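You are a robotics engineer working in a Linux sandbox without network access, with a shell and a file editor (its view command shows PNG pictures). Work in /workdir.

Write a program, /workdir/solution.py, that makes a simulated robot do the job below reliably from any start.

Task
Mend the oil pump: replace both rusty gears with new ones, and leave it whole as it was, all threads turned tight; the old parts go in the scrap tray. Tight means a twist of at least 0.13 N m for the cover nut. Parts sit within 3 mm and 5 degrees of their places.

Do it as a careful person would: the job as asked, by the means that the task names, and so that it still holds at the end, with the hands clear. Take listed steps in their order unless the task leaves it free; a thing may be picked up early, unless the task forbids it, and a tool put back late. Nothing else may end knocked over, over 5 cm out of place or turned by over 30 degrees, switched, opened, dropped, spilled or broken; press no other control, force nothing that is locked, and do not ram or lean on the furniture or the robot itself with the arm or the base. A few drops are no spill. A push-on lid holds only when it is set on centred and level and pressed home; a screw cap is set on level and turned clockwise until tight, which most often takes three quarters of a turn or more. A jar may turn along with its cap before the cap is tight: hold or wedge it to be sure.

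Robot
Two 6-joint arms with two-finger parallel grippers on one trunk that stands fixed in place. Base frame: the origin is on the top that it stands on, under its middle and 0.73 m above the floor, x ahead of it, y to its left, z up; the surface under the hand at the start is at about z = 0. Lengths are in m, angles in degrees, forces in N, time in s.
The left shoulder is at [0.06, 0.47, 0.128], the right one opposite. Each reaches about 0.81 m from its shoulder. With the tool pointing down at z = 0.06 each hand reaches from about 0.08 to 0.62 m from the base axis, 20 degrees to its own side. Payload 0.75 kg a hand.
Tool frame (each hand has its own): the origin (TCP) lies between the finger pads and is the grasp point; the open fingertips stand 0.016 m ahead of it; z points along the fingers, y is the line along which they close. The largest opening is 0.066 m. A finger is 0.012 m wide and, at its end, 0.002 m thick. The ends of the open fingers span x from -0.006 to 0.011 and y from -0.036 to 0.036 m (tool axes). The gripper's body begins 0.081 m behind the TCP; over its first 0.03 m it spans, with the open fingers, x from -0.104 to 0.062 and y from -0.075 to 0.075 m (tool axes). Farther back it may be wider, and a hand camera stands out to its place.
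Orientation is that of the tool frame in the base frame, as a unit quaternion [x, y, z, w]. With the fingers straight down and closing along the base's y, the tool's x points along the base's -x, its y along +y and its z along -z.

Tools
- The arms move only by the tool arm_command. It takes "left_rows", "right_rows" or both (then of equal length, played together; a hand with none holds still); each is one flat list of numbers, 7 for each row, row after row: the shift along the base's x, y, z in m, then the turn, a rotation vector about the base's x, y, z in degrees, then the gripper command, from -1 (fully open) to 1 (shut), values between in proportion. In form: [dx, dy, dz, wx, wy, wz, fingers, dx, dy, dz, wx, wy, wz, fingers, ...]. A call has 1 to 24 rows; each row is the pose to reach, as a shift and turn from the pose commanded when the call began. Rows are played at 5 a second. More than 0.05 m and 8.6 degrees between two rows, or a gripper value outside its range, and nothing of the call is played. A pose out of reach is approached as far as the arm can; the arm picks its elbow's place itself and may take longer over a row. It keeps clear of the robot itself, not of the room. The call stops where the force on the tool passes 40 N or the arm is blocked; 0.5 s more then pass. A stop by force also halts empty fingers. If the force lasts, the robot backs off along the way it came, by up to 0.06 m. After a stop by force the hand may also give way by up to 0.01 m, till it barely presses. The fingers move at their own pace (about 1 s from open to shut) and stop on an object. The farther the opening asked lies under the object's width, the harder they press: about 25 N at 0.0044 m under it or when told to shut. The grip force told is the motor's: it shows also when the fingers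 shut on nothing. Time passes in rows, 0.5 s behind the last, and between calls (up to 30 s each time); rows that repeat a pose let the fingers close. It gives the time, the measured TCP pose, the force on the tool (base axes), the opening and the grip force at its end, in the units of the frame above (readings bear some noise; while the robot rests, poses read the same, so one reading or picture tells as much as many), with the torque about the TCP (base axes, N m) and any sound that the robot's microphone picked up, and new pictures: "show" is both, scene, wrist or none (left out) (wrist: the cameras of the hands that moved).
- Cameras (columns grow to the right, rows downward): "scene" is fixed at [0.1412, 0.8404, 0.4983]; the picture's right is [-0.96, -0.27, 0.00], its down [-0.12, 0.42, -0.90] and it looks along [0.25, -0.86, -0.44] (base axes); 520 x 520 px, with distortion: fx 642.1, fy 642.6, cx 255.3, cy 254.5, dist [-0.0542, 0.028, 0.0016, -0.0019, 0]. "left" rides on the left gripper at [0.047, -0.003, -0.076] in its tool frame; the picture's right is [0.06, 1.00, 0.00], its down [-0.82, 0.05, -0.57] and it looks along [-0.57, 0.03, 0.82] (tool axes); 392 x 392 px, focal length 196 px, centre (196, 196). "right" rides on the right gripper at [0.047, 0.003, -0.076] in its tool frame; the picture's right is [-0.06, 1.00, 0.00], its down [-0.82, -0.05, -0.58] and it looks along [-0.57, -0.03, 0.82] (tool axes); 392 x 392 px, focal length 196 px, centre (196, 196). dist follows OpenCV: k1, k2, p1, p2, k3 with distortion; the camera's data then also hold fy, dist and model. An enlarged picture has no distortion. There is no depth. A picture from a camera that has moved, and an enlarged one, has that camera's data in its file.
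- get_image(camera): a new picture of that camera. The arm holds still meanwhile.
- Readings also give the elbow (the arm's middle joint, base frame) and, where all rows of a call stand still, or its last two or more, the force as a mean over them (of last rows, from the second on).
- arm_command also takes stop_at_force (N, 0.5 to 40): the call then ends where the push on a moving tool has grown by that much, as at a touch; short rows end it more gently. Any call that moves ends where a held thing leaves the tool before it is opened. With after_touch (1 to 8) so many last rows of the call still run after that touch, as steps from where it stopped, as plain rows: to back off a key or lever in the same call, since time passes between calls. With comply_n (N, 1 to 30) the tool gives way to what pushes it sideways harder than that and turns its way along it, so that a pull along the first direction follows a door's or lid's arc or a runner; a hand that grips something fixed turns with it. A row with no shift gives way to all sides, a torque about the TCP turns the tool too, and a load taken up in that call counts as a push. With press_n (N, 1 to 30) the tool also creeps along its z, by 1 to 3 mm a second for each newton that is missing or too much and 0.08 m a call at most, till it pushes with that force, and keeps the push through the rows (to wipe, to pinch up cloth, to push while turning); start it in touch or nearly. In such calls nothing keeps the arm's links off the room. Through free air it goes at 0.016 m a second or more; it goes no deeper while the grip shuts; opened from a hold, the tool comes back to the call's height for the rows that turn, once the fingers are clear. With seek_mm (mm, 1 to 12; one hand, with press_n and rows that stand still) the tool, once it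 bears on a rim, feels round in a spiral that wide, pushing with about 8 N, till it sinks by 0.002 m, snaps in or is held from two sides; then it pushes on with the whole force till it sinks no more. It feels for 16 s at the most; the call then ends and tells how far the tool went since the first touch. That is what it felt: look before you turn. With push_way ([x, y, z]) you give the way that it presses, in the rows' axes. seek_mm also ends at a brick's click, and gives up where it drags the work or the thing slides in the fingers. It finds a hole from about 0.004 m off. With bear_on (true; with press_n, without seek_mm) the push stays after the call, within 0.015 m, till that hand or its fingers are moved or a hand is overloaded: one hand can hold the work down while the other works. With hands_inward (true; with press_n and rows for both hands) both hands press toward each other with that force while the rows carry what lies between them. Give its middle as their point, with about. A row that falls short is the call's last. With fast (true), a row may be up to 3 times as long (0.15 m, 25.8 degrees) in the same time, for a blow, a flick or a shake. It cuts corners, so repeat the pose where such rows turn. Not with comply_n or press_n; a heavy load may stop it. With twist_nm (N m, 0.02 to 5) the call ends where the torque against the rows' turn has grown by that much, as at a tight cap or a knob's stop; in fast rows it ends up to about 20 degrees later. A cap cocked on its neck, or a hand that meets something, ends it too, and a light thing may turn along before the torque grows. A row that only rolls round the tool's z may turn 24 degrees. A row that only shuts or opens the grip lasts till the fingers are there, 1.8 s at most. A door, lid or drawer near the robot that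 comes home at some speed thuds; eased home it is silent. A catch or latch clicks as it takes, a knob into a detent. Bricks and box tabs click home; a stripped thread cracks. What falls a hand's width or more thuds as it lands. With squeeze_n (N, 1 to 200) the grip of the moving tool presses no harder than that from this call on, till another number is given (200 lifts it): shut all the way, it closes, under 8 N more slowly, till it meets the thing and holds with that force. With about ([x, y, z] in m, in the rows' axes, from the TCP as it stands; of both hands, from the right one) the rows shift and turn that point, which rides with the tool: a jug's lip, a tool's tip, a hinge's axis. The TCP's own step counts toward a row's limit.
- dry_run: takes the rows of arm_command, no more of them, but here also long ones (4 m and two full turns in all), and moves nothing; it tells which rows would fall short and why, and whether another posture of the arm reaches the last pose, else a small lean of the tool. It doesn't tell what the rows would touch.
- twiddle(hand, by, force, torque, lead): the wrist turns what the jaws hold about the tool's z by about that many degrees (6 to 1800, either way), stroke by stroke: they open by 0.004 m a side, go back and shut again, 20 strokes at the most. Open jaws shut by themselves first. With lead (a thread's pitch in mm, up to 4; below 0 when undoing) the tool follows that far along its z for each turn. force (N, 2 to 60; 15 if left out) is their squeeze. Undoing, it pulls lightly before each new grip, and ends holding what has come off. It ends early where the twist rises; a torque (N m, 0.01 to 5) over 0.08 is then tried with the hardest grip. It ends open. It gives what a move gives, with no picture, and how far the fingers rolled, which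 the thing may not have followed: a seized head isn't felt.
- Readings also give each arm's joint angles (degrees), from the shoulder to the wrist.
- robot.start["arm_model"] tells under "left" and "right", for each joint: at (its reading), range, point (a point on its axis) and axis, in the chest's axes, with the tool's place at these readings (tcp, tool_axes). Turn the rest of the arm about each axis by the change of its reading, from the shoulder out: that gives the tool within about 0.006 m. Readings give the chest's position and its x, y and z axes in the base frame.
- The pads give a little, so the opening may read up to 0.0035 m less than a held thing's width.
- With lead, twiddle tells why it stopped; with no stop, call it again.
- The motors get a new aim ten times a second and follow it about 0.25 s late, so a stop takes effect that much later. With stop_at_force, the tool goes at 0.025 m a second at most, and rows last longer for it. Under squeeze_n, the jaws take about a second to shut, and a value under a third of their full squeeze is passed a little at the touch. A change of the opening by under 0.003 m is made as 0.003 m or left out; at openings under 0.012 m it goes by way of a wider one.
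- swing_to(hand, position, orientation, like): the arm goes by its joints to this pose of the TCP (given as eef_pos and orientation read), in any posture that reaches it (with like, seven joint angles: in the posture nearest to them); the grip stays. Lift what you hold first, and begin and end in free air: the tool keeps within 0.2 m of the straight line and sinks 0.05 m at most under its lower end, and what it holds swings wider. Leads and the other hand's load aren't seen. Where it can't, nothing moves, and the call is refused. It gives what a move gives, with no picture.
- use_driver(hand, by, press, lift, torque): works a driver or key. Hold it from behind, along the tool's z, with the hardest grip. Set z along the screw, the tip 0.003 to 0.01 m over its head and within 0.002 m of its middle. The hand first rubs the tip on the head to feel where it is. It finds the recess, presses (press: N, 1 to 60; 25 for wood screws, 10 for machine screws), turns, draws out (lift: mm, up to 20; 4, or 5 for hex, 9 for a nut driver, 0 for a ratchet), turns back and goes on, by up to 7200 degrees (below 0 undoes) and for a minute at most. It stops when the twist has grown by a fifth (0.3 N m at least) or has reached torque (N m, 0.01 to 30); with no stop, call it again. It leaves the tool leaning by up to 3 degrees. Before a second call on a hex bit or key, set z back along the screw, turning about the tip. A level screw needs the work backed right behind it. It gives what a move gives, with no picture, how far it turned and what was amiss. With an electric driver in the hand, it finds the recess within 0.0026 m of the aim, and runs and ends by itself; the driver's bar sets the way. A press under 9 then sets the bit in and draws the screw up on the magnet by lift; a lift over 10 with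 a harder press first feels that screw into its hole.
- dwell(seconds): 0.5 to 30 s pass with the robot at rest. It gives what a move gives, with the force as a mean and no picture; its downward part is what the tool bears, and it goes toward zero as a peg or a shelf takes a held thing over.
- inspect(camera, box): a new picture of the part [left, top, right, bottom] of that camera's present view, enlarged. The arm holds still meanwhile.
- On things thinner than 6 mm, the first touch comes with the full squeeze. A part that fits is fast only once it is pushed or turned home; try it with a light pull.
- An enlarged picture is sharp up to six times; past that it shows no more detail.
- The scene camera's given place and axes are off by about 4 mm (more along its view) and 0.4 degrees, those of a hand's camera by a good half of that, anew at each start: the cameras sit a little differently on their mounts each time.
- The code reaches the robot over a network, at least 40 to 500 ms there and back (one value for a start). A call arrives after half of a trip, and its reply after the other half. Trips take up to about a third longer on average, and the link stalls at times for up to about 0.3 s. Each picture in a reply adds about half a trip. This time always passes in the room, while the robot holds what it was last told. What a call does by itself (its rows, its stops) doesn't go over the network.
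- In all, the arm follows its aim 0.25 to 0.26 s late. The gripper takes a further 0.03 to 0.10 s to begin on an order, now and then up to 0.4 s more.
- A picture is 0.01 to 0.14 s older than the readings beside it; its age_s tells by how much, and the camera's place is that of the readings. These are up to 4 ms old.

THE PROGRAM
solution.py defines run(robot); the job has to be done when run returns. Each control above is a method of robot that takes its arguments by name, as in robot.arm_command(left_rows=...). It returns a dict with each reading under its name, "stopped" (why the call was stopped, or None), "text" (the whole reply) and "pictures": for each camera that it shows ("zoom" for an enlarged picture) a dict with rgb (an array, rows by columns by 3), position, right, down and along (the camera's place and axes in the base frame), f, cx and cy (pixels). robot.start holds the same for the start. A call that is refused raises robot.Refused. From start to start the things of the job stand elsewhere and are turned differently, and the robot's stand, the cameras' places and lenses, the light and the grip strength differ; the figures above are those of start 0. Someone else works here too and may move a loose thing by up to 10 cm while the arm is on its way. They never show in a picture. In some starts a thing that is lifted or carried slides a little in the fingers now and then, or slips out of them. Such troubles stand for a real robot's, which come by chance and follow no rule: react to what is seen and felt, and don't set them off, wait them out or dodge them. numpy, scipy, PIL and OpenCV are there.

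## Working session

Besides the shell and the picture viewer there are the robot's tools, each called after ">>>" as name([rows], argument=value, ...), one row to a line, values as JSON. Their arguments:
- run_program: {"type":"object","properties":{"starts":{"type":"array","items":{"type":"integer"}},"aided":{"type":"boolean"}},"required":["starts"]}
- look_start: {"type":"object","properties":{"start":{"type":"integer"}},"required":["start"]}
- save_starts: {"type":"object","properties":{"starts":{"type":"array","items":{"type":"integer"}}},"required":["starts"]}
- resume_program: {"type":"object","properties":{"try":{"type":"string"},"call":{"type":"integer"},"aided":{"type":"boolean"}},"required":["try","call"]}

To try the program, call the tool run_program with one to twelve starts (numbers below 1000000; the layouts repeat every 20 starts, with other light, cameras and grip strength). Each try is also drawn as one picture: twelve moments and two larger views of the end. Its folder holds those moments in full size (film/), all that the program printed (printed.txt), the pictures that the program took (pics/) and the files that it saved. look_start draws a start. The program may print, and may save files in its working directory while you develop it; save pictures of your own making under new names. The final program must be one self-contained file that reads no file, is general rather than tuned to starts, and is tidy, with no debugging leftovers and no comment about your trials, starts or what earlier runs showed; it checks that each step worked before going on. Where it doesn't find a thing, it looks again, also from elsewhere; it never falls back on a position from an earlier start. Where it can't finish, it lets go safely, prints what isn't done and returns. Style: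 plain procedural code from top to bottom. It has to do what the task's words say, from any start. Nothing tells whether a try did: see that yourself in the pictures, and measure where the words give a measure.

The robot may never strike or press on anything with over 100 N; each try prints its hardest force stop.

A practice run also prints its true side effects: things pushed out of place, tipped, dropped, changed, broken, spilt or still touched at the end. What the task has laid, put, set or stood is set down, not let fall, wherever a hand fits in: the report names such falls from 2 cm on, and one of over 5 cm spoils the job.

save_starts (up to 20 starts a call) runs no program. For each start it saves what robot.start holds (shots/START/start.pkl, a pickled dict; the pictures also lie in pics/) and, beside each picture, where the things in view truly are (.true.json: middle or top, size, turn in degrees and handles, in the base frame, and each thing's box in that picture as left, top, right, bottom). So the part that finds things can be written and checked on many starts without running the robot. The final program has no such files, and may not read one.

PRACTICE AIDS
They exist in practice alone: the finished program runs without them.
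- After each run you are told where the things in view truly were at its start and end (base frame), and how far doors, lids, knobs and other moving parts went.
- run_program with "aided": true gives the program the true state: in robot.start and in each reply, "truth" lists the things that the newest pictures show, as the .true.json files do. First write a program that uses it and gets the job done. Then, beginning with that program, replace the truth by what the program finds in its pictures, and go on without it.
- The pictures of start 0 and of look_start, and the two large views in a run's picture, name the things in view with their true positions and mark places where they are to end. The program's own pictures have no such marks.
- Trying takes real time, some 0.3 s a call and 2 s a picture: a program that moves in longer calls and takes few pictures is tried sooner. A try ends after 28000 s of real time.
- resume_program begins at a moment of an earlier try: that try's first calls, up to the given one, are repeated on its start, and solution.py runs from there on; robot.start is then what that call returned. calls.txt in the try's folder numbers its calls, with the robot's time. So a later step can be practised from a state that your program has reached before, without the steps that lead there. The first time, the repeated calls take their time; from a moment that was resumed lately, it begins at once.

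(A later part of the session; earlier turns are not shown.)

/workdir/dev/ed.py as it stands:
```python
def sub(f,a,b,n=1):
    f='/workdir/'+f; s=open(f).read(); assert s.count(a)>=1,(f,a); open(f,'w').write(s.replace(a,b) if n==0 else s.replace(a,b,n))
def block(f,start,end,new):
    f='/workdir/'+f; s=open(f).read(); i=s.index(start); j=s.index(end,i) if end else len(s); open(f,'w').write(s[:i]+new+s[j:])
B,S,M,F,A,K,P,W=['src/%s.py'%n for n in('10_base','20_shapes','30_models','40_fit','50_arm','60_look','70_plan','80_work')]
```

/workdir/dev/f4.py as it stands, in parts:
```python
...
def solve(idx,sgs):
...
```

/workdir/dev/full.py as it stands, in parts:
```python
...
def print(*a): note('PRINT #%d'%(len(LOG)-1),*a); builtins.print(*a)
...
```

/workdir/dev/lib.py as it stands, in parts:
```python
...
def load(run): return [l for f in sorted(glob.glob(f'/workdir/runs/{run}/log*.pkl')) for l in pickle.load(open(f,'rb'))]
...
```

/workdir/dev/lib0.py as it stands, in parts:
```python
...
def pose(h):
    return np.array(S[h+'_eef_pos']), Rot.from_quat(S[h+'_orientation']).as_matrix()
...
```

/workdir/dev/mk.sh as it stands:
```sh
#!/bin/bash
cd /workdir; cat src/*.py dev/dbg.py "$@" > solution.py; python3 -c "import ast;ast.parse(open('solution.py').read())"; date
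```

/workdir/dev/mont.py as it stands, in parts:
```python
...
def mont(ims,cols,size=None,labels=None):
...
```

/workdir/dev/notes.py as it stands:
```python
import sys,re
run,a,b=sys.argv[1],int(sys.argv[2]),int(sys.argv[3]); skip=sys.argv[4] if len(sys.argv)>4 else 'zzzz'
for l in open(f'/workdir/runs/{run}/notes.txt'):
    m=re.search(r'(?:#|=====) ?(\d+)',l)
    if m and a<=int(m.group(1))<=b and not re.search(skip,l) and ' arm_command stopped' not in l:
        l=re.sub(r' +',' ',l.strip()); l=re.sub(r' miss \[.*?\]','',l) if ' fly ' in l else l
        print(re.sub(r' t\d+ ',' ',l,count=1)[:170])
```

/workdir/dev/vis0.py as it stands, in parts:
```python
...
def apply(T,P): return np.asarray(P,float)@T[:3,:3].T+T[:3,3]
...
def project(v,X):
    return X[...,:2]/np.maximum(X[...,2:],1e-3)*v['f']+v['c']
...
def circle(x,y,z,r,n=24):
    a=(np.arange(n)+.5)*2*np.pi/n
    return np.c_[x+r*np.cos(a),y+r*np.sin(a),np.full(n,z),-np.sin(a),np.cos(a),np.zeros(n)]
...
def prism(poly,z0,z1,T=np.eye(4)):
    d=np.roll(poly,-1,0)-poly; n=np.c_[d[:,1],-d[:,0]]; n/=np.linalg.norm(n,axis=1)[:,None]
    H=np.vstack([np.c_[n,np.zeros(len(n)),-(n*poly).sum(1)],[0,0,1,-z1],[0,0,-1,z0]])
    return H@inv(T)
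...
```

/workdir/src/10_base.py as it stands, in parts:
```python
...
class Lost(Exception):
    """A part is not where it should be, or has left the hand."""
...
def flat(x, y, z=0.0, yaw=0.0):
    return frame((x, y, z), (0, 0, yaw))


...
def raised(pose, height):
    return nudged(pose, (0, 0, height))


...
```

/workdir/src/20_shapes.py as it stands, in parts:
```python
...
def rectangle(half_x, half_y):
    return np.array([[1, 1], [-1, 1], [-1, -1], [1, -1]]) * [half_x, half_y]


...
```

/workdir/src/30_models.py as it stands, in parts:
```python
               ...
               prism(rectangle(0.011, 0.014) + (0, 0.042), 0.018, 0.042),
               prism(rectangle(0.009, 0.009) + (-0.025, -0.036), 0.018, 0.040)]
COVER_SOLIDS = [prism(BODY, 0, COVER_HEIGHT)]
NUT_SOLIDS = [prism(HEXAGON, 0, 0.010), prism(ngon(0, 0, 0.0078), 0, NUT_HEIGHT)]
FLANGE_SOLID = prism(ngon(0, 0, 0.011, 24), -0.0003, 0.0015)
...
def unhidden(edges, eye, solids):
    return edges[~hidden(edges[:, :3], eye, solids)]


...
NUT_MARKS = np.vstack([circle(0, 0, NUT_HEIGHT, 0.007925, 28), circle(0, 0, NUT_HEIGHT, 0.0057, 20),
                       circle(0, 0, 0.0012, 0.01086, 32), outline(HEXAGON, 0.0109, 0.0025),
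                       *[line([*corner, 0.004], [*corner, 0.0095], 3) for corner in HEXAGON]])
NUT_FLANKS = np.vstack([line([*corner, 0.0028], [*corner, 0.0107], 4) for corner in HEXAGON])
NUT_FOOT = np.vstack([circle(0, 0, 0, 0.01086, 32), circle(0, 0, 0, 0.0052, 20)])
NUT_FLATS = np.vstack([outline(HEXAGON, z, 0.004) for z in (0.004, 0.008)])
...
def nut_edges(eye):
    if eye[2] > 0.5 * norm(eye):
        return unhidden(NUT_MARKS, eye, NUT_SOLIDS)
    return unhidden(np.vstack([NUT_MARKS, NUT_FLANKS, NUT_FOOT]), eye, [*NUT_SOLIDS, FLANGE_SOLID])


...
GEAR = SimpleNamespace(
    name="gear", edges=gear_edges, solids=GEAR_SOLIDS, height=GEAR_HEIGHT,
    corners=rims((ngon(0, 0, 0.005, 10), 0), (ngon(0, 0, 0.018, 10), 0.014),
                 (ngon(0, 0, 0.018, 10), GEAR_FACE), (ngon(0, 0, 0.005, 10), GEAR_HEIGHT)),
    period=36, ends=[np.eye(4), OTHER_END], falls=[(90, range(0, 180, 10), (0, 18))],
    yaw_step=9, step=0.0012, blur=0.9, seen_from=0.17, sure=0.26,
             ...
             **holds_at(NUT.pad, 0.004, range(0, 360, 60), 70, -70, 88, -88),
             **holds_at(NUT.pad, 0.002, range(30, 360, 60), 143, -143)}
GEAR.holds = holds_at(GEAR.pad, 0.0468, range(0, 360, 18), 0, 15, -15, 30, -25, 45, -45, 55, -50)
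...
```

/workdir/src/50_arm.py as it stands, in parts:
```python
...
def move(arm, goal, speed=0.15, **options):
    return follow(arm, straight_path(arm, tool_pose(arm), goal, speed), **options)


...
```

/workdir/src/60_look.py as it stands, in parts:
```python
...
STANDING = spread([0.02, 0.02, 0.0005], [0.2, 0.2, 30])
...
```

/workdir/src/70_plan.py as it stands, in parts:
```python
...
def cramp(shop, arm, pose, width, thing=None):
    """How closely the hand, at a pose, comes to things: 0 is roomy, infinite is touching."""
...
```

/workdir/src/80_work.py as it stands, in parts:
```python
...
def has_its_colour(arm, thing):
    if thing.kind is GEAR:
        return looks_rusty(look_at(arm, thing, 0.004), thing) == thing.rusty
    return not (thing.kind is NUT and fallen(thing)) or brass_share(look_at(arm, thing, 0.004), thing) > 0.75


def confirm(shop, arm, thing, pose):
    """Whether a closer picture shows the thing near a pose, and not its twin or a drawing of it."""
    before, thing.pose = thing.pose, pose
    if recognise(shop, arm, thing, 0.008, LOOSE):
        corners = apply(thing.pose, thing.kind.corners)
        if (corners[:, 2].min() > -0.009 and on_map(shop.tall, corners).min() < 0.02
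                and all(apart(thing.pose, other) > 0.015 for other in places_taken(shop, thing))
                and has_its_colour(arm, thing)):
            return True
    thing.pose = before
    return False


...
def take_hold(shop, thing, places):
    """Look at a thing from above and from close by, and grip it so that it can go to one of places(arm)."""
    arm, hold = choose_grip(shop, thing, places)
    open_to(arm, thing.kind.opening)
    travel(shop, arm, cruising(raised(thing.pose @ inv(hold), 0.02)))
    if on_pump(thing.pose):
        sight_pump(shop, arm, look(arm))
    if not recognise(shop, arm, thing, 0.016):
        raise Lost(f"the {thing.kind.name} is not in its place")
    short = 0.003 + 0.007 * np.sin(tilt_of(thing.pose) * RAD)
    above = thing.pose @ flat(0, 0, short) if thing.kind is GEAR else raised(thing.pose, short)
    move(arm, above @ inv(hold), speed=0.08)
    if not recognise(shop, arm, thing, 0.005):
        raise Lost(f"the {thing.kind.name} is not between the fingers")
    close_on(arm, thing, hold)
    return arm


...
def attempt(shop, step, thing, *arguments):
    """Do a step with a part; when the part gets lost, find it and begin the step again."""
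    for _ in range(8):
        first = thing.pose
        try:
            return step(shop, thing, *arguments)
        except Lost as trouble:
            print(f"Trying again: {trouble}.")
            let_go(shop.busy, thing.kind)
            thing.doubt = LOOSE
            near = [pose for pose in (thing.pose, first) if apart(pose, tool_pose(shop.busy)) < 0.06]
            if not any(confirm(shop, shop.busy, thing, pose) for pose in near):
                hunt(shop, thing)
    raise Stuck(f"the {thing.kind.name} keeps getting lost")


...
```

>>> run_program(starts=[80,83,85,89,94,95,96,97], aided=true)

```text
start 80: the program ran to its end; ended at 424 s after 237 calls; force stops 0; side effects: none; picture: runs/019_start80/film.png
truly, at the start (base frame, m): bright gear middle [0.249, -0.365, 0.027], turned -69.0 degrees; bright gear middle [0.396, -0.014, 0.027], turned -167.0 degrees; pump cover middle [0.284, 0.031, 0.059], turned -100.0 degrees; cover nut middle [0.293, 0.079, 0.072], turned -100.0 degrees; cover nut middle [0.275, -0.017, 0.072], turned -100.0 degrees; rusty gear middle [0.287, 0.046, 0.039], turned -100.0 degrees; rusty gear middle [0.281, 0.016, 0.039], turned -82.0 degrees; w scrap top [0.353, 0.293, 0.004], turned -100.0 degrees; gear board middle [0.258, -0.218, 0.01], turned -100.0 degrees; leaflet middle [0.555, 0.039, 0.133], turned -101.0 degrees; scrap tray middle [0.353, 0.293, 0.018], turned -100.0 degrees
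truly, at the end (base frame, m): bright gear middle [0.249, -0.365, 0.027], turned -69.0 degrees; bright gear middle [0.396, -0.014, 0.027], turned -167.0 degrees; pump cover middle [0.284, 0.031, 0.059], turned -100.0 degrees; cover nut middle [0.147, 0.066, 0.006], turned -40.0 degrees; cover nut middle [0.169, -0.04, 0.006], turned -161.0 degrees; rusty gear middle [0.287, 0.046, 0.039], turned -100.0 degrees; rusty gear middle [0.281, 0.016, 0.039], turned -82.0 degrees; w scrap top [0.353, 0.293, 0.004], turned -100.0 degrees; scrap tray middle [0.353, 0.293, 0.018], turned -100.0 degrees; gear board middle [0.258, -0.218, 0.01], turned -100.0 degrees
Trying again: the nut slipped out of the fingers.
Trying again: the nut slipped out of the fingers.
The pump is mended.
t 423.5 calls 238

start 83: the program ran to its end; ended at 281 s after 155 calls; force stops 0; side effects: none; picture: runs/019_start83/film.png
truly, at the start (base frame, m): bright gear middle [0.226, -0.163, 0.027], turned -169.0 degrees; bright gear middle [0.173, -0.262, 0.027], turned -69.0 degrees; pump cover middle [0.274, -0.036, 0.059], turned -98.0 degrees; cover nut middle [0.281, 0.013, 0.072], turned -98.0 degrees; cover nut middle [0.267, -0.084, 0.072], turned -98.0 degrees; rusty gear middle [0.276, -0.02, 0.039], turned -98.0 degrees; rusty gear middle [0.272, -0.051, 0.039], turned -80.0 degrees; w scrap top [0.331, 0.229, 0.004], turned -98.0 degrees; leaflet middle [0.511, -0.043, 0.133], turned -89.0 degrees; gear board middle [0.259, -0.286, 0.01], turned -98.0 degrees; scrap tray middle [0.331, 0.229, 0.018], turned -98.0 degrees
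truly, at the end (base frame, m): bright gear middle [0.226, -0.163, 0.027], turned -169.0 degrees; bright gear middle [0.173, -0.262, 0.027], turned -69.0 degrees; pump cover middle [0.274, -0.036, 0.059], turned -98.0 degrees; cover nut middle [0.185, 0.02, 0.009], turned 82.0 degrees; cover nut middle [0.267, -0.084, 0.072], turned -98.0 degrees; rusty gear middle [0.276, -0.02, 0.039], turned -98.0 degrees; rusty gear middle [0.272, -0.051, 0.039], turned -80.0 degrees; w scrap top [0.331, 0.229, 0.004], turned -98.0 degrees; scrap tray middle [0.331, 0.229, 0.018], turned -98.0 degrees; gear board middle [0.259, -0.286, 0.01], turned -98.0 degrees; leaflet middle [0.511, -0.043, 0.133], turned -89.0 degrees
Trying again: the nut slipped out of the fingers.
Trying again: the nut is only half turned over.
Stopped: no hand can get at the nut. Not done: take off a cover nut; take off a cover nut; take off the cover; scrap a rusty gear; scrap a rusty gear; fit a new gear; fit a new gear; put the cover back; tighten a cover nut; tighten a cover nut.
t 280.6 calls 156

start 85: the program ran to its end; ended at 516 s after 240 calls; force stops 0; side effects: none; picture: runs/019_start85/film.png
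truly, at the start (base frame, m): bright gear middle [0.268, 0.075, 0.027], turned -73.0 degrees; bright gear middle [0.179, -0.101, 0.027], turned -146.0 degrees; pump cover middle [0.298, -0.063, 0.059], turned -91.0 degrees; cover nut middle [0.299, -0.014, 0.072], turned -91.0 degrees; cover nut middle [0.298, -0.112, 0.072], turned -91.0 degrees; rusty gear middle [0.298, -0.048, 0.039], turned -91.0 degrees; rusty gear middle [0.298, -0.079, 0.039], turned -73.0 degrees; w scrap top [0.321, 0.207, 0.004], turned -91.0 degrees; scrap tray middle [0.321, 0.207, 0.018], turned -91.0 degrees; leaflet middle [0.543, -0.066, 0.133], turned -104.0 degrees; gear board middle [0.316, -0.313, 0.01], turned -91.0 degrees
truly, at the end (base frame, m): 
Trying again: the nut slipped out of the fingers.
Trying again: the nut slipped out of the fingers.
Trying again: the nut is not between the fingers.
Stopped: no hand can get at the nut. Not done: take off a cover nut; take off the cover; scrap a rusty gear; scrap a rusty gear; fit a new gear; fit a new gear; put the cover back; tighten a cover nut; tighten a cover nut.
t 515.5 calls 241

start 89: the program ran to its end; ended at 216 s after 109 calls; force stops 0; side effects: none; picture: runs/019_start89/film.png
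truly, at the start (base frame, m): bright gear middle [0.221, -0.072, 0.027], turned -10.0 degrees; bright gear middle [0.055, -0.302, 0.027], turned -167.0 degrees; pump cover middle [0.254, 0.025, 0.059], turned -104.0 degrees; cover nut middle [0.266, 0.073, 0.072], turned -104.0 degrees; cover nut middle [0.242, -0.022, 0.072], turned -104.0 degrees; rusty gear middle [0.258, 0.04, 0.039], turned -104.0 degrees; rusty gear middle [0.25, 0.011, 0.039], turned -86.0 degrees; w scrap top [0.338, 0.283, 0.004], turned -104.0 degrees; scrap tray middle [0.338, 0.283, 0.018], turned -104.0 degrees; gear board middle [0.213, -0.222, 0.01], turned -104.0 degrees; leaflet middle [0.532, -0.097, 0.133], turned -118.0 degrees
truly, at the end (base frame, m): bright gear middle [0.221, -0.072, 0.027], turned -10.0 degrees; bright gear middle [0.055, -0.302, 0.027], turned -167.0 degrees; pump cover middle [0.254, 0.025, 0.059], turned -104.0 degrees; cover nut middle [0.296, 0.078, 0.016], turned -85.0 degrees; cover nut middle [0.242, -0.022, 0.072], turned -104.0 degrees; rusty gear middle [0.258, 0.04, 0.039], turned -104.0 degrees; rusty gear middle [0.25, 0.011, 0.039], turned -86.0 degrees; w scrap top [0.338, 0.283, 0.004], turned -104.0 degrees; scrap tray middle [0.338, 0.283, 0.018], turned -104.0 degrees; gear board middle [0.213, -0.222, 0.01], turned -104.0 degrees; leaflet middle [0.532, -0.097, 0.133], turned -118.0 degrees
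Trying again: the nut slipped out of the fingers.
Stopped: no hand can get at the nut. Not done: take off a cover nut; take off a cover nut; take off the cover; scrap a rusty gear; scrap a rusty gear; fit a new gear; fit a new gear; put the cover back; tighten a cover nut; tighten a cover nut.
t 216.4 calls 110

start 94: the program ran to its end; ended at 340 s after 203 calls; force stops 0; side effects: none; picture: runs/019_start94/film.png
truly, at the start (base frame, m): bright gear middle [0.135, -0.278, 0.027], turned -115.0 degrees; bright gear middle [0.144, -0.13, 0.027], turned 23.0 degrees; pump cover middle [0.226, 0.024, 0.059], turned -93.0 degrees; cover nut middle [0.228, 0.073, 0.072], turned -93.0 degrees; cover nut middle [0.224, -0.025, 0.072], turned -93.0 degrees; rusty gear middle [0.227, 0.04, 0.039], turned -93.0 degrees; rusty gear middle [0.225, 0.009, 0.039], turned -75.0 degrees; w scrap top [0.258, 0.293, 0.004], turned -93.0 degrees; leaflet middle [0.464, -0.089, 0.133], turned -102.0 degrees; gear board middle [0.235, -0.226, 0.01], turned -93.0 degrees; scrap tray middle [0.258, 0.293, 0.018], turned -93.0 degrees
truly, at the end (base frame, m): bright gear middle [0.135, -0.278, 0.027], turned -115.0 degrees; bright gear middle [0.144, -0.13, 0.027], turned 23.0 degrees; pump cover middle [0.226, 0.024, 0.059], turned -93.0 degrees; cover nut middle [0.117, 0.033, 0.009], turned -93.0 degrees; cover nut middle [0.224, -0.025, 0.072], turned -93.0 degrees; rusty gear middle [0.227, 0.04, 0.039], turned -93.0 degrees; rusty gear middle [0.225, 0.009, 0.039], turned -75.0 degrees; w scrap top [0.258, 0.293, 0.004], turned -93.0 degrees; gear board middle [0.235, -0.226, 0.01], turned -93.0 degrees; scrap tray middle [0.258, 0.293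, 0.018], turned -93.0 degrees; leaflet middle [0.464, -0.089, 0.133], turned -102.0 degrees
Trying again: the nut slipped out of the fingers.
Trying again: the nut is not between the fingers.
Trying again: the nut is not between the fingers.
Trying again: the nut is not between the fingers.
Trying again: the nut is not between the fingers.
Trying again: the nut is not between the fingers.
Trying again: the nut is not between the fingers.
Trying again: the nut is only half turned over.
Stopped: the nut keeps getting lost. Not done: take off a cover nut; take off a cover nut; take off the cover; scrap a rusty gear; scrap a rusty gear; fit a new gear; fit a new gear; put the cover back; tighten a cover nut; tighten a cover nut.
t 340.0 calls 204

start 95: the program ran to its end; ended at 518 s after 267 calls; force stops 1, the hardest at 55 N; side effects: none; picture: runs/019_start95/film.png
truly, at the start (base frame, m): bright gear middle [0.184, -0.249, 0.027], turned 123.0 degrees; bright gear middle [0.239, -0.342, 0.027], turned 0.0 degrees; pump cover middle [0.255, 0.03, 0.059], turned -84.0 degrees; cover nut middle [0.249, 0.079, 0.072], turned -84.0 degrees; cover nut middle [0.26, -0.018, 0.072], turned -84.0 degrees; rusty gear middle [0.253, 0.046, 0.039], turned -84.0 degrees; rusty gear middle [0.257, 0.015, 0.039], turned -66.0 degrees; w scrap top [0.244, 0.301, 0.004], turned -84.0 degrees; gear board middle [0.303, -0.216, 0.01], turned -84.0 degrees; leaflet middle [0.529, 0.011, 0.133], turned -79.0 degrees; scrap tray middle [0.244, 0.301, 0.018], turned -84.0 degrees
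truly, at the end (base frame, m): bright gear middle [0.184, -0.249, 0.027], turned 123.0 degrees; bright gear middle [0.239, -0.342, 0.027], turned 0.0 degrees; pump cover middle [0.255, 0.031, 0.059], turned -83.0 degrees; cover nut middle [0.134, 0.059, 0.006], turned 157.0 degrees; cover nut middle [0.14, -0.017, 0.006], turned 155.0 degrees; rusty gear middle [0.253, 0.046, 0.039], turned -84.0 degrees; rusty gear middle [0.257, 0.015, 0.039], turned -65.0 degrees; w scrap top [0.244, 0.301, 0.004], turned -84.0 degrees; scrap tray middle [0.244, 0.301, 0.018], turned -84.0 degrees; gear board middle [0.303, -0.216, 0.01], turned -84.0 degrees
Trying again: the nut slipped out of the fingers.
Trying again: the nut slipped out of the fingers.
The pump is mended.
t 517.9 calls 268

start 96: the program ran to its end; ended at 465 s after 258 calls; force stops 0; side effects: none; picture: runs/019_start96/film.png
truly, at the start (base frame, m): bright gear middle [0.062, -0.069, 0.027], turned -45.0 degrees; bright gear middle [0.289, -0.025, 0.027], turned 129.0 degrees; pump cover middle [0.177, -0.01, 0.059], turned -79.0 degrees; cover nut middle [0.168, 0.038, 0.072], turned -79.0 degrees; cover nut middle [0.187, -0.058, 0.072], turned -79.0 degrees; w scrap top [0.144, 0.258, 0.004], turned -79.0 degrees; leaflet middle [0.458, 0.043, 0.133], turned -74.0 degrees; gear board middle [0.246, -0.252, 0.01], turned -79.0 degrees; scrap tray middle [0.144, 0.258, 0.018], turned -79.0 degrees
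truly, at the end (base frame, m): bright gear middle [-0.011, -0.133, 0.018], turned -49.0 degrees; bright gear middle [0.289, -0.025, 0.027], turned 129.0 degrees; pump cover middle [0.177, -0.01, 0.059], turned -79.0 degrees; cover nut middle [0.112, -0.135, 0.006], turned -79.0 degrees; cover nut middle [0.15, -0.079, 0.016], turned -133.0 degrees; rusty gear middle [0.174, 0.005, 0.039], turned -79.0 degrees; rusty gear middle [0.18, -0.025, 0.039], turned -61.0 degrees; w scrap top [0.144, 0.258, 0.004], turned -79.0 degrees; gear board middle [0.246, -0.252, 0.01], turned -79.0 degrees; leaflet middle [0.458, 0.043, 0.133], turned -74.0 degrees; scrap tray middle [0.144, 0.258, 0.018], turned -79.0 degrees
Trying again: the nut slipped out of the fingers.
Trying again: the nut slipped out of the fingers.
Stopped: no hand can get at the nut. Not done: take off a cover nut; take off the cover; scrap a rusty gear; scrap a rusty gear; fit a new gear; fit a new gear; put the cover back; tighten a cover nut; tighten a cover nut.
t 465.3 calls 259

start 97: the program ran to its end; ended at 427 s after 226 calls; force stops 0; side effects: none; picture: runs/019_start97/film.png
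truly, at the start (base frame, m): bright gear middle [0.336, -0.172, 0.027], turned -34.0 degrees; bright gear middle [0.17, -0.204, 0.027], turned -33.0 degrees; pump cover middle [0.249, -0.043, 0.059], turned -76.0 degrees; cover nut middle [0.237, 0.004, 0.072], turned -76.0 degrees; cover nut middle [0.261, -0.091, 0.072], turned -76.0 degrees; rusty gear middle [0.246, -0.029, 0.039], turned -76.0 degrees; rusty gear middle [0.253, -0.058, 0.039], turned -58.0 degrees; w scrap top [0.203, 0.223, 0.004], turned -76.0 degrees; leaflet middle [0.474, -0.001, 0.133], turned -80.0 degrees; scrap tray middle [0.203, 0.223, 0.018], turned -76.0 degrees; gear board middle [0.33, -0.281, 0.01], turned -76.0 degrees
truly, at the end (base frame, m): bright gear middle [0.336, -0.172, 0.027], turned -34.0 degrees; bright gear middle [0.17, -0.204, 0.027], turned -33.0 degrees; pump cover middle [0.249, -0.043, 0.059], turned -76.0 degrees; cover nut middle [0.128, 0.002, 0.006], turned 43.0 degrees; cover nut middle [0.274, -0.237, 0.009], turned 171.0 degrees; rusty gear middle [0.246, -0.029, 0.039], turned -76.0 degrees; rusty gear middle [0.253, -0.058, 0.039], turned -58.0 degrees; w scrap top [0.203, 0.223, 0.004], turned -76.0 degrees; gear board middle [0.33, -0.281, 0.01], turned -76.0 degrees; leaflet middle [0.474, -0.001, 0.133], turned -80.0 degrees; scrap tray middle [0.203, 0.223, 0.018], turned -76.0 degrees
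Trying again: the nut slipped out of the fingers.
Trying again: the nut slipped out of the fingers.
Stopped: no hand can get at the nut. Not done: take off a cover nut; take off the cover; scrap a rusty gear; scrap a rusty gear; fit a new gear; fit a new gear; put the cover back; tighten a cover nut; tighten a cover nut.
t 426.5 calls 227
```

```bash
cd /workdir; for d in runs/019_*; do echo "--- $d"; grep -E "WHERE|PRINT| hunt |confirm nut True|choose_grip|STOPPED.* force" $d/notes.txt | grep -v -E "PRINT.* t |slipped|slant 0" | sed -E 's/ +/ /g; s/ t[0-9]+ / /' | cut -c1-105; done; python3 dev/notes.py 019_start94 100 125
```

```text
--- runs/019_start80
#112 confirm nut True from (-188.3 -107.7 6.0 y-157.1 t89.8) 
#112 hunt nut(-187.9 -107.6 6.7 y83.9 t90.5)ERR [-1.5 -0.1 -2.3] y30 tilt 90 cpu 7.8
#113 WHERE cover nut [([-192.0, -110.0, 9.0], 90), ([49.0, -1.0, 72.0], 0)]
#113 choose_grip left slant 21 cpu 1.8
#215 confirm nut True from (77.0 -7.9 9.2 y44.6 t2.6) 
#215 hunt nut(77.1 -8.2 7.3 y103.3 t0.6)ERR [ 0.5 -0.3 0.2] y1 tilt 0 cpu 12.5
#216 WHERE cover nut [([-11.0, -141.0, 6.0], 0), ([77.0, -8.0, 13.0], 0)]
#216 choose_grip right slant 20 
PRINT #237 The pump is mended.
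--- runs/019_start83
#116 confirm nut True from (-77.5 -23.8 19.4 y16.1 t179.7) 
#116 hunt nut(-77.5 -23.8 19.0 y70.0 t179.5)ERR [-1.2 1. 0. ] y25 tilt 180 cpu 21.2
#117 WHERE cover nut [([-76.0, -25.0, 13.0], 180), ([49.0, -0.0, 72.0], 0)]
#117 choose_grip left slant 37 
PRINT #143 Trying again: the nut is only half turned over.
#151 confirm nut True from (-49.2 -94.0 6.9 y-2.2 t92.4) 
#151 hunt nut(-49.3 -92.8 2.8 y58.9 t90.9)ERR [-0.3 2.9 -6.3] y-1 tilt 90 cpu 12.7
#152 WHERE cover nut [([-43.0, -96.0, 9.0], 90), ([49.0, -0.0, 72.0], 0)]
PRINT #152 Stopped: no hand can get at the nut. Not done: take off a cover nut; take off a cover nut; tak
 arm, hold = choose_grip(shop, thing, places)
 File "solution.py", line 1118, in choose_grip
--- runs/019_start85
#124 confirm nut True from (-17.4 -15.4 64.5 y31.3 t7.9) 
#124 hunt nut(-16.1 -14.6 66.5 y94.8 t0.3)ERR [ 0.6 -1.3 0.4] y-0 tilt 0 cpu 72.6
#125 WHERE cover nut [([-17.0, -13.0, 72.0], 0), ([49.0, 1.0, 72.0], 0)]
#224 confirm nut True from (158.8 2.4 12.1 y16.5 t178.1) 
#224 hunt nut(158.5 2.3 11.0 y97.3 t174.9)TRUTH none cpu 17.6
#225 WHERE cover nut []
#225 choose_grip right slant 42 
PRINT #232 Trying again: the nut is not between the fingers.
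#237 confirm nut True from (158.4 2.0 11.8 y133.5 t172.6) 
PRINT #237 Stopped: no hand can get at the nut. Not done: take off a cover nut; take off the cover; scrap
 arm, hold = choose_grip(shop, thing, places)
 File "solution.py", line 1118, in choose_grip
--- runs/019_start89
#105 confirm nut True from (-31.5 -46.9 9.8 y92.0 t87.3) 
#105 hunt nut(-33.2 -48.4 14.7 y116.8 t83.1)ERR [ 28.4 -70.4 -0.6] y-22 tilt 90 cpu 16.6
#106 WHERE cover nut [([-62.0, 28.0, 16.0], 90), ([49.0, -0.0, 72.0], 0)]
PRINT #106 Stopped: no hand can get at the nut. Not done: take off a cover nut; take off a cover nut; tak
 arm, hold = choose_grip(shop, thing, places)
 File "solution.py", line 1118, in choose_grip
--- runs/019_start94
#118 confirm nut True from (-182.8 -67.9 10.2 y-3.3 t177.8) 
#118 hunt nut(-182.4 -68.0 11.3 y91.0 t178.6)ERR [ 0. 2.7 -0.6] y3 tilt 180 cpu 9.2
#119 WHERE cover nut [([-183.0, -71.0, 6.0], 180), ([49.0, 1.0, 72.0], 0)]
#119 choose_grip left slant 38 
PRINT #124 Trying again: the nut is not between the fingers.
#129 confirm nut True from (-180.2 -70.7 12.0 y-52.2 t176.2) 
#129 choose_grip left slant 31 
PRINT #133 Trying again: the nut is not between the fingers.
#138 confirm nut True from (-180.9 -70.6 11.6 y40.6 t179.1) 
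#138 choose_grip left slant 36 
PRINT #142 Trying again: the nut is not between the fingers.
#147 confirm nut True from (-180.4 -71.2 12.3 y-102.2 t176.5) 
#147 choose_grip left slant 43 
PRINT #152 Trying again: the nut is not between the fingers.
#157 confirm nut True from (-181.1 -69.4 12.5 y72.2 t179.8) 
#157 choose_grip left slant 37 
PRINT #162 Trying again: the nut is not between the fingers.
#167 confirm nut True from (-179.9 -71.2 12.9 y-73.4 t175.9) 
#167 choose_grip left slant 43 
PRINT #172 Trying again: the nut is not between the fingers.
#177 confirm nut True from (-180.9 -69.9 12.8 y-10.1 t179.4) 
#177 choose_grip left slant 37 
PRINT #195 Trying again: the nut is only half turned over.
#200 confirm nut True from (-1.7 -106.9 14.2 y29.8 t107.9) 
PRINT #200 Stopped: the nut keeps getting lost. Not done: take off a cover nut; take off a cover nut; tak
--- runs/019_start95
#109 confirm nut True from (-151.2 -101.2 7.5 y70.3 t89.8) 
#109 hunt nut(-150.9 -101.2 8.7 y71.0 t90.2)ERR [-1.1 1.5 -0.4] y-30 tilt 90 cpu 6.5
#110 WHERE cover nut [([-148.0, -97.0, 9.0], 90), ([48.0, -0.0, 72.0], 0)]
#110 choose_grip left slant 20 cpu 1.7
#238 confirm nut True from (73.1 -14.0 2.2 y36.0 t0.6) 
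#238 hunt nut(73.4 -13.3 7.1 y-149.7 t0.3)ERR [ 0.3 -0.6 0. ] y-1 tilt 0 cpu 13.3
#239 WHERE cover nut [([-41.0, -117.0, 6.0], 0), ([73.0, -13.0, 13.0], 0)]
#239 choose_grip right slant 20 
# 243 STOPPED stopped in row 6 (right hand): the force on the tool passed its limit at 55 N (the readings
PRINT #267 The pump is mended.
--- runs/019_start96
#155 confirm nut True from (-15.1 -16.4 60.2 y28.7 t4.2) 
#155 hunt nut(-12.8 -16.0 68.1 y-26.4 t0.7)ERR [-0.5 -0.1 2. ] y-0 tilt 0 cpu 29.1
#156 WHERE cover nut [([-12.0, -16.0, 72.0], 0), ([49.0, 1.0, 72.0], 0)]
#156 choose_grip right slant 1 
#254 confirm nut True from (55.4 -38.5 11.3 y-18.5 t92.1) 
#254 hunt nut(55.1 -39.3 9.1 y108.9 t90.2)ERR [-2. -1.9 -6.9] y-17 tilt 90 cpu 22.3
#255 WHERE cover nut [([110.0, -88.0, 6.0], 0), ([63.0, -40.0, 16.0], 90)]
PRINT #255 Stopped: no hand can get at the nut. Not done: take off a cover nut; take off the cover; scrap
 arm, hold = choose_grip(shop, thing, places)
 File "solution.py", line 1118, in choose_grip
--- runs/019_start97
#117 confirm nut True from (-120.7 -6.6 -6.1 y5.8 t0.8) 
#117 hunt nut(-120.8 -7.4 -0.8 y66.7 t0.6)ERR [ 0.9 1.4 -0.8] y-0 tilt 0 cpu 16.3
#118 WHERE cover nut [([-122.0, -9.0, 6.0], 0), ([49.0, 0.0, 72.0], 0)]
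#118 choose_grip left slant 1 
#222 confirm nut True from (190.3 -22.6 4.2 y-24.3 t89.3) 
#222 hunt nut(190.3 -23.2 3.0 y95.4 t89.8)ERR [ 1.5 -2.9 -5.9] y28 tilt 90 cpu 40.0
#223 WHERE cover nut [([-73.0, -107.0, 6.0], 0), ([194.0, -23.0, 9.0], 90)]
PRINT #223 Stopped: no hand can get at the nut. Not done: take off a cover nut; take off the cover; scrap
 arm, hold = choose_grip(shop, thing, places)
 File "solution.py", line 1118, in choose_grip
#101 recognise nut True 0.63 (-49.0 -0.1 74.3 y146.6 t0.2) ERR [0. 0.5 0.3] y-1 tilt 0
#102 settle True calls 1 miss [-0. -0.7 0.4 0.6 -0.8 0.2]
#104 stroke 301 z75.0 l (-50.7 0.4 95.0) h177 lean2 q[66, 18, 92, 4, 72, 150] w16.2 F[1.2, -0.5, 5.1] M[-0.2, 0.01, 0.0]
#107 measure_hold True 0.7 change [-0.5 0.1 0.2 -0.1 -1.8 0.2] (-50.7 -2.1 92.3 y87.5 t2.8) ERR [-0.5 0.6 0.2] y-0 tilt 2
#107 lift l (-51.6 -1.5 112.4) h178 lean3 q[66, 17, 89, 4, 76, 150] w16.2 F[2.1, -3.8, -1.1] M[0.17, -0.01, -0.03]
#108 INJECT nut (-113.5 -32.8 90.1 y87.2 t3.1)
# 109 arm_command heard: thud
PRINT #110 Trying again: the nut slipped out of the fingers.
#114 recognise nut False 0.01 (-114.6 -33.2 90.2 y87.2 t3.3) ERR [68.2 37.6 90.2] y-1 tilt 180
#114 confirm nut False from (-114.6 -33.2 90.2 y87.2 t3.3)
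#115 fly l (-114.2 -33.2 121.2) h90 lean1 q[66, 3, 108, 3, 70, 63] calls 1
#116 detect nut 0.32 (-190.5 85.7 10.1 y-153.5 t88.6) nut 0.19 (-28.2 -32.2 7.9 y-85.7 t96.4) nut 0.17 (-186.9 -67.9 9.2 y2.1 t87.9) cpu 2.3
#116 detect nut 0.55 (-182.8 -67.9 10.2 y-3.3 t177.8)
#117 recognise nut True 0.61 (-182.4 -68.0 11.3 y-29.0 t178.6) ERR [ 0. 2.7 -0.6] y3 tilt 180
#118 confirm nut True from (-182.8 -67.9 10.2 y-3.3 t177.8)
#118 hunt nut(-182.4 -68.0 11.3 y91.0 t178.6)ERR [ 0. 2.7 -0.6] y3 tilt 180 cpu 9.2
# 119 get_image taken
#119 WHERE cover nut [([-183.0, -71.0, 6.0], 180), ([49.0, 1.0, 72.0], 0)]
#119 choose_grip left slant 38
#121 fly l (-177.1 -76.0 108.9) h-63 lean38 q[91, 0, 122, -30, 79, -52] calls 2
#122 recognise nut True 0.8 (-180.2 -70.7 12.0 y-52.2 t176.2) ERR [2.3 0.3 0.1] y-20 tilt 180
#124 recognise nut False 0.33 (-180.2 -70.7 12.0 y-52.2 t176.2) ERR [2.3 0.3 0.1] y-20 tilt 180
PRINT #124 Trying again: the nut is not between the fingers.
```

```bash
cd /workdir && python3 dev/notes.py 019_start95 239 252; python3 dev/notes.py 019_start95 110 140;  python3 dev/notes.py 019_start83 117 143; cd dev; cat > k6.py <<'E'
from lib import *
ims=[];lab=[]
for a in sys.argv[1:]:
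    run,idx=a.split(':'); L=load(run)
    for i in map(int,idx.split(',')):
        p=L[i][2]['pictures']; ims.append(list(p.values())[0]['rgb'][...,::-1].copy()); lab.append(f'{run[-2:]}#{i}')
cv2.imwrite('/workdir/tmp/a.png',mont(ims,min(3,len(ims)),400,lab))
E
python3 k6.py 019_start94:124,133 019_start85:232 019_start95:242 019_start89:103,104
```

```text
# 239 get_image taken
#239 WHERE cover nut [([-41.0, -117.0, 6.0], 0), ([73.0, -13.0, 13.0], 0)]
#239 choose_grip right slant 20
#241 fly r (78.0 -13.0 108.2) h1 lean20 q[61, 14, 97, 13, 55, 137] calls 2
#242 recognise nut True 0.38 (72.3 -13.4 7.9 y-136.7 t0.1) ERR [-0.7 -0.7 0.8] y12 tilt 0
# 243 STOPPED stopped in row 6 (right hand): the force on the tool passed its limit at 55 N (the readings are from after the stop); the commanded pose is now the measured
#244 recognise nut True 0.59 (73.3 -14.0 7.6 y-150.1 t0.2) ERR [ 0.2 -1.2 0.6] y-1 tilt 0
#252 settle False calls 8 miss [-1.5 -0.3 -1. -0.7 1.3 0.7]
#252 settle True calls 0 miss [-1.5 -0.3 -1. -0.7 1.3 0.7]
# 110 get_image taken
#110 WHERE cover nut [([-148.0, -97.0, 9.0], 90), ([48.0, -0.0, 72.0], 0)]
#110 choose_grip left slant 20 cpu 1.7
#112 fly l (-149.0 -93.3 111.4) h-109 lean20 q[65, 4, 111, 16, 77, -135] calls 2
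#113 recognise nut True 0.55 (-150.2 -104.4 6.8 y70.3 t89.4) ERR [-0.3 -1.7 -2.1] y29 tilt 90
#115 recognise nut True 0.61 (-149.1 -103.4 9.8 y70.3 t90.5) ERR [ 0.8 -0.7 0.8] y29 tilt 90
#118 settle True calls 3 miss [-0.7 0.6 0.5 -0.2 0.5 -0.3]
#119 take_hold l (-145.7 -95.5 21.3) h-109 lean20 q[65, 13, 118, 19, 61, -140] w18.6 F[-0.8, -0.1, -0.1] M[-0.12, -0.12, 0.0] cpu 2.1
#121 measure_hold True 0.68 change [ 0.3 0.2 -0.3 -0.2 0. -0.4] (-148.9 -102.2 103.9 y71.0 t90.4) ERR [0. 0.6 1.8] y29 tilt 90
#121 lift l (-146.5 -94.4 115.1) h-109 lean20 q[65, 3, 111, 17, 78, -135] w18.6 F[-0.1, 0.7, -2.4] M[-0.14, -0.11, 0.02]
#125 fly l (-37.6 -119.8 44.2) h-0 lean20 q[81, 33, 79, -1, 87, -4] calls 4
#126 measure_hold True 0.66 change [ 0. -0. 0.2 5.2 0. -1.8] (-38.9 -119.7 29.9 y-174.5 t49.9) ERR [ 0.2 -0.7 0.7] y-9 tilt 49
#130 lower above -1.8 calls 3 miss [ 3. -1.6 1.8 -0.2 -1.8 -0.3] w18.2 F[-1.1, 3.1, 4.1] M[0.16, 0.1, 0.06]
#134 recognise nut True 0.56 (-41.7 -117.7 -0.1 y179.2 t0.0) ERR [-0.3 -0.4 -0.1] y-2 tilt 0
#134 attempt DONE cpu 12.0
===== 134 put_aside nut
#134 choose_grip right slant 0
#135 fly l (-405.4 61.7 275.0) h53 lean1 q[9, -27, 107, 0, 100, -23] calls 1
#136 fly r (47.2 5.1 111.6) h150 lean0 q[66, 31, 67, -3, 83, 0] calls 1
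#137 sight_pump True 0.73 moved [-0.8 0.6 0.6 0.3 0.2 -0.1]
#138 recognise nut True 0.65 (49.4 -0.0 66.0 y-0.3 t0.1) ERR [ 1.1 0. -0. ] y-0 tilt 0
#140 recognise nut True 0.67 (49.0 0.0 66.0 y0.2 t0.3) ERR [ 0.8 0.1 -0. ] y0 tilt 0
# 117 get_image taken
#117 WHERE cover nut [([-76.0, -25.0, 13.0], 180), ([49.0, -0.0, 72.0], 0)]
#117 choose_grip left slant 37
#118 fly l (-77.9 -28.0 110.7) h75 lean37 q[78, 12, 106, -41, 46, 77] calls 1
#119 recognise nut True 0.54 (-74.8 -21.3 20.0 y-35.6 t179.1) ERR [1.5 3.6 1. ] y-21 tilt 180
#121 recognise nut True 0.37 (-73.8 -21.7 20.5 y-100.9 t179.4) ERR [2.6 3.2 1.5] y-26 tilt 180
#128 settle True calls 7 miss [ 0.5 -0.1 -0.9 0.2 -1. -0.3]
#129 take_hold l (-77.6 -26.5 28.6) h75 lean37 q[78, 21, 110, -53, 37, 92] w16.3 F[-1.1, 3.9, -0.4] M[-0.16, 0.03, -0.17]
#131 measure_hold True 0.26 change [-3.8 0.4 9.5 0.2 3.6 0.8] (-78.3 -10.8 96.3 y-20.3 t176.5) ERR [ 2.4 10.3 -2.6] y-5 tilt 180
#131 lift l (-81.1 -24.9 109.8) h76 lean37 q[77, 13, 105, -41, 48, 77] w16.3 F[1.1, -3.2, -1.0] M[0.18, -0.05, 0.07]
#135 fly l (-44.5 -101.7 50.8) h179 lean32 q[68, 14, 114, 36, 28, 120] calls 4
#136 measure_hold True 0.31 change [-0.2 0. 0.4 0.1 0. -0.1] (-36.8 -103.1 32.2 y89.8 t107.4) ERR [ 5.2 -2.1 -8.5] y27 tilt 112
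#140 lower above -8.4 calls 3 miss [ 2.6 -3. 8.4 1.2 0.1 1.3] w16.3 F[-0.6, 0.7, -0.6] M[0.09, -0.01, -0.08]
PRINT #143 Trying again: the nut is only half turned over.
```

View /workdir/tmp/a.png

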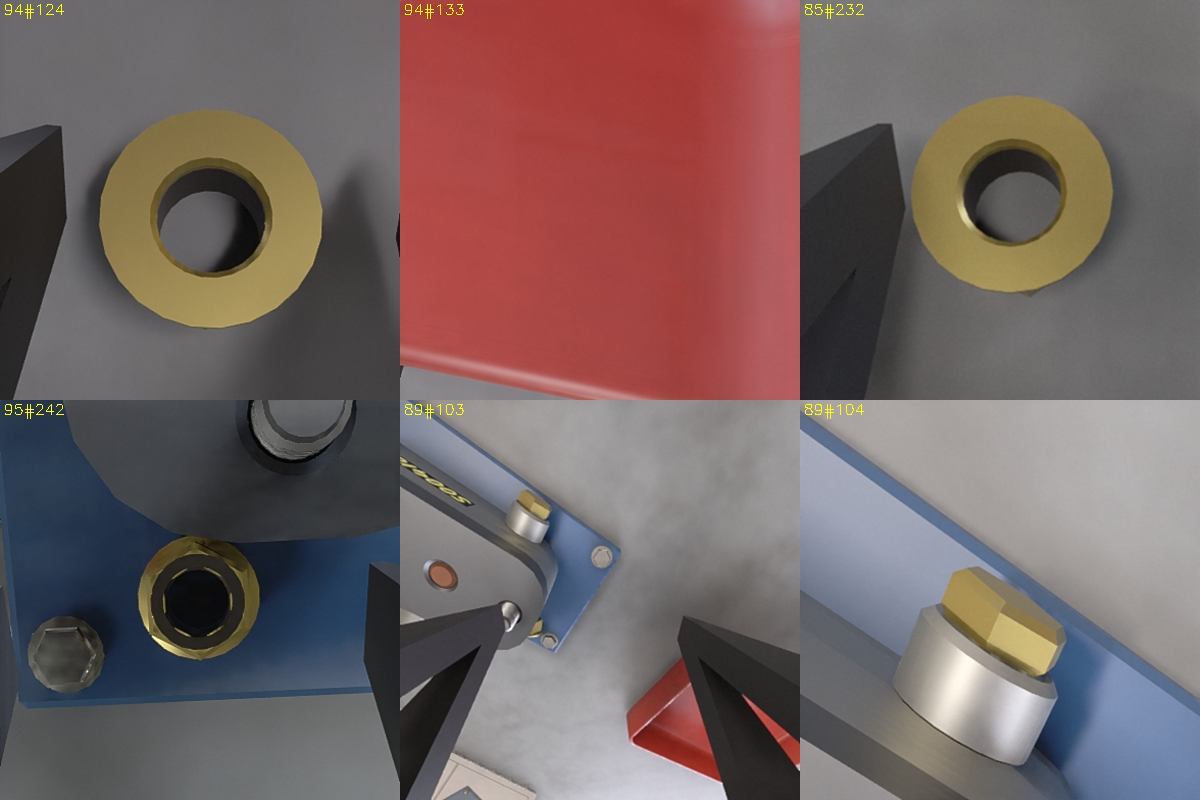

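```bash
cd /workdir/dev && cat > k7.py <<'E'
from lib import *
A=np.zeros((3,3));b=np.zeros(3)
for s in (80,81,89,94,97):
    for d in pickle.load(open(f'/workdir/tmp/hunt{s}.pkl','rb')):
        v=SimpleNamespace(**d['view']); im=v.image; m=((im[...,1]>1.15*im[...,2])&(im[...,0]<1.6*im[...,1])).astype(np.uint8)
        n,_,st,c=cv2.connectedComponentsWithStats(m); g=project(v,apply(inv(v.pose),(-.035,-.041,.02))); k=1+norm(c[1:]-g,axis=1).argmin()
        if norm(c[k]-g)>25: continue
        r=v.pose[:3,:3]@np.r_[(c[k]-v.centre)/v.focal,1]; r/=norm(r); Q=np.eye(3)-np.outer(r,r); A+=Q; b+=Q@v.pose[:3,3]; print(s,c[k]-g,st[k,4])
print(np.linalg.solve(A,b)*1000)
E
python3 k7.py
```

```text
80 [-2.9   0.15] 417
81 [-4.04  2.54] 222
81 [-1.05 -1.62] 234
89 [-1.44 -2.39] 519
89 [ 1.32 -0.88] 315
89 [ 1.36 -2.12] 304
94 [ 0.89 -0.92] 277
97 [ 1.35 -0.23] 195
[-34.46 -42.67  24.3 ]
```

```bash
cd /workdir && python3 - <<'E'
import sys; sys.path.insert(0,'dev')
from ed import *
sub(M,"prism(rectangle(0.009, 0.009) + (-0.025, -0.036), 0.018, 0.040)","prism(rectangle(0.009, 0.011) + (-0.0345, -0.038), 0.016, 0.034)")
sub(M,"np.vstack([circle(0, 0, 0, 0.01086, 32), circle(0, 0, 0, 0.0052, 20)])","np.vstack([circle(0, 0, 0, 0.01086, 40), circle(0, 0, 0, 0.00587, 14), circle(0, 0, 0.0006, 0.00525, 14)])")
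sub(M,"    return unhidden(np.vstack([NUT_MARKS, NUT_FLANKS, NUT_FOOT]), eye, [*NUT_SOLIDS, FLANGE_SOLID])",
"""    edges = unhidden(np.vstack([NUT_MARKS, NUT_FLANKS, NUT_FOOT]), eye, [*NUT_SOLIDS, FLANGE_SOLID])
    return np.vstack([NUT_FOOT, edges[edges[:, 2] > 0.002]]) if eye[2] < -0.8 * norm(eye) else edges""")
sub(M,"143, -143","147, -147")
sub(P,"(108,)","(111,)")
sub(W,'''                and has_its_colour(arm, thing)):
''','''                and has_its_colour(arm, thing)):
            thing.pose = raised(thing.pose, max(0, -corners[:, 2].min()))
''')
sub(W,'''    above = thing.pose @ flat(0, 0, short) if thing.kind is GEAR else raised(thing.pose, short)
    move(arm, above @ inv(hold), speed=0.08)
''','''    above = (thing.pose @ flat(0, 0, short) if thing.kind is GEAR else raised(thing.pose, short)) @ inv(hold)
    if cramp(shop, arm, raised(above, 0.004), arm.width, thing) == np.inf:
        raise Lost(f"the {thing.kind.name} has to be taken another way")
    move(arm, above, speed=0.08 if thing.doubt is STANDING else 0.03)
''')
sub(W,"for _ in range(8):\n        first","for _ in range(10):\n        first")
E
dev/mk.sh dev/full.py
```

```text
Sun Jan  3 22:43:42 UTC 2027
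```

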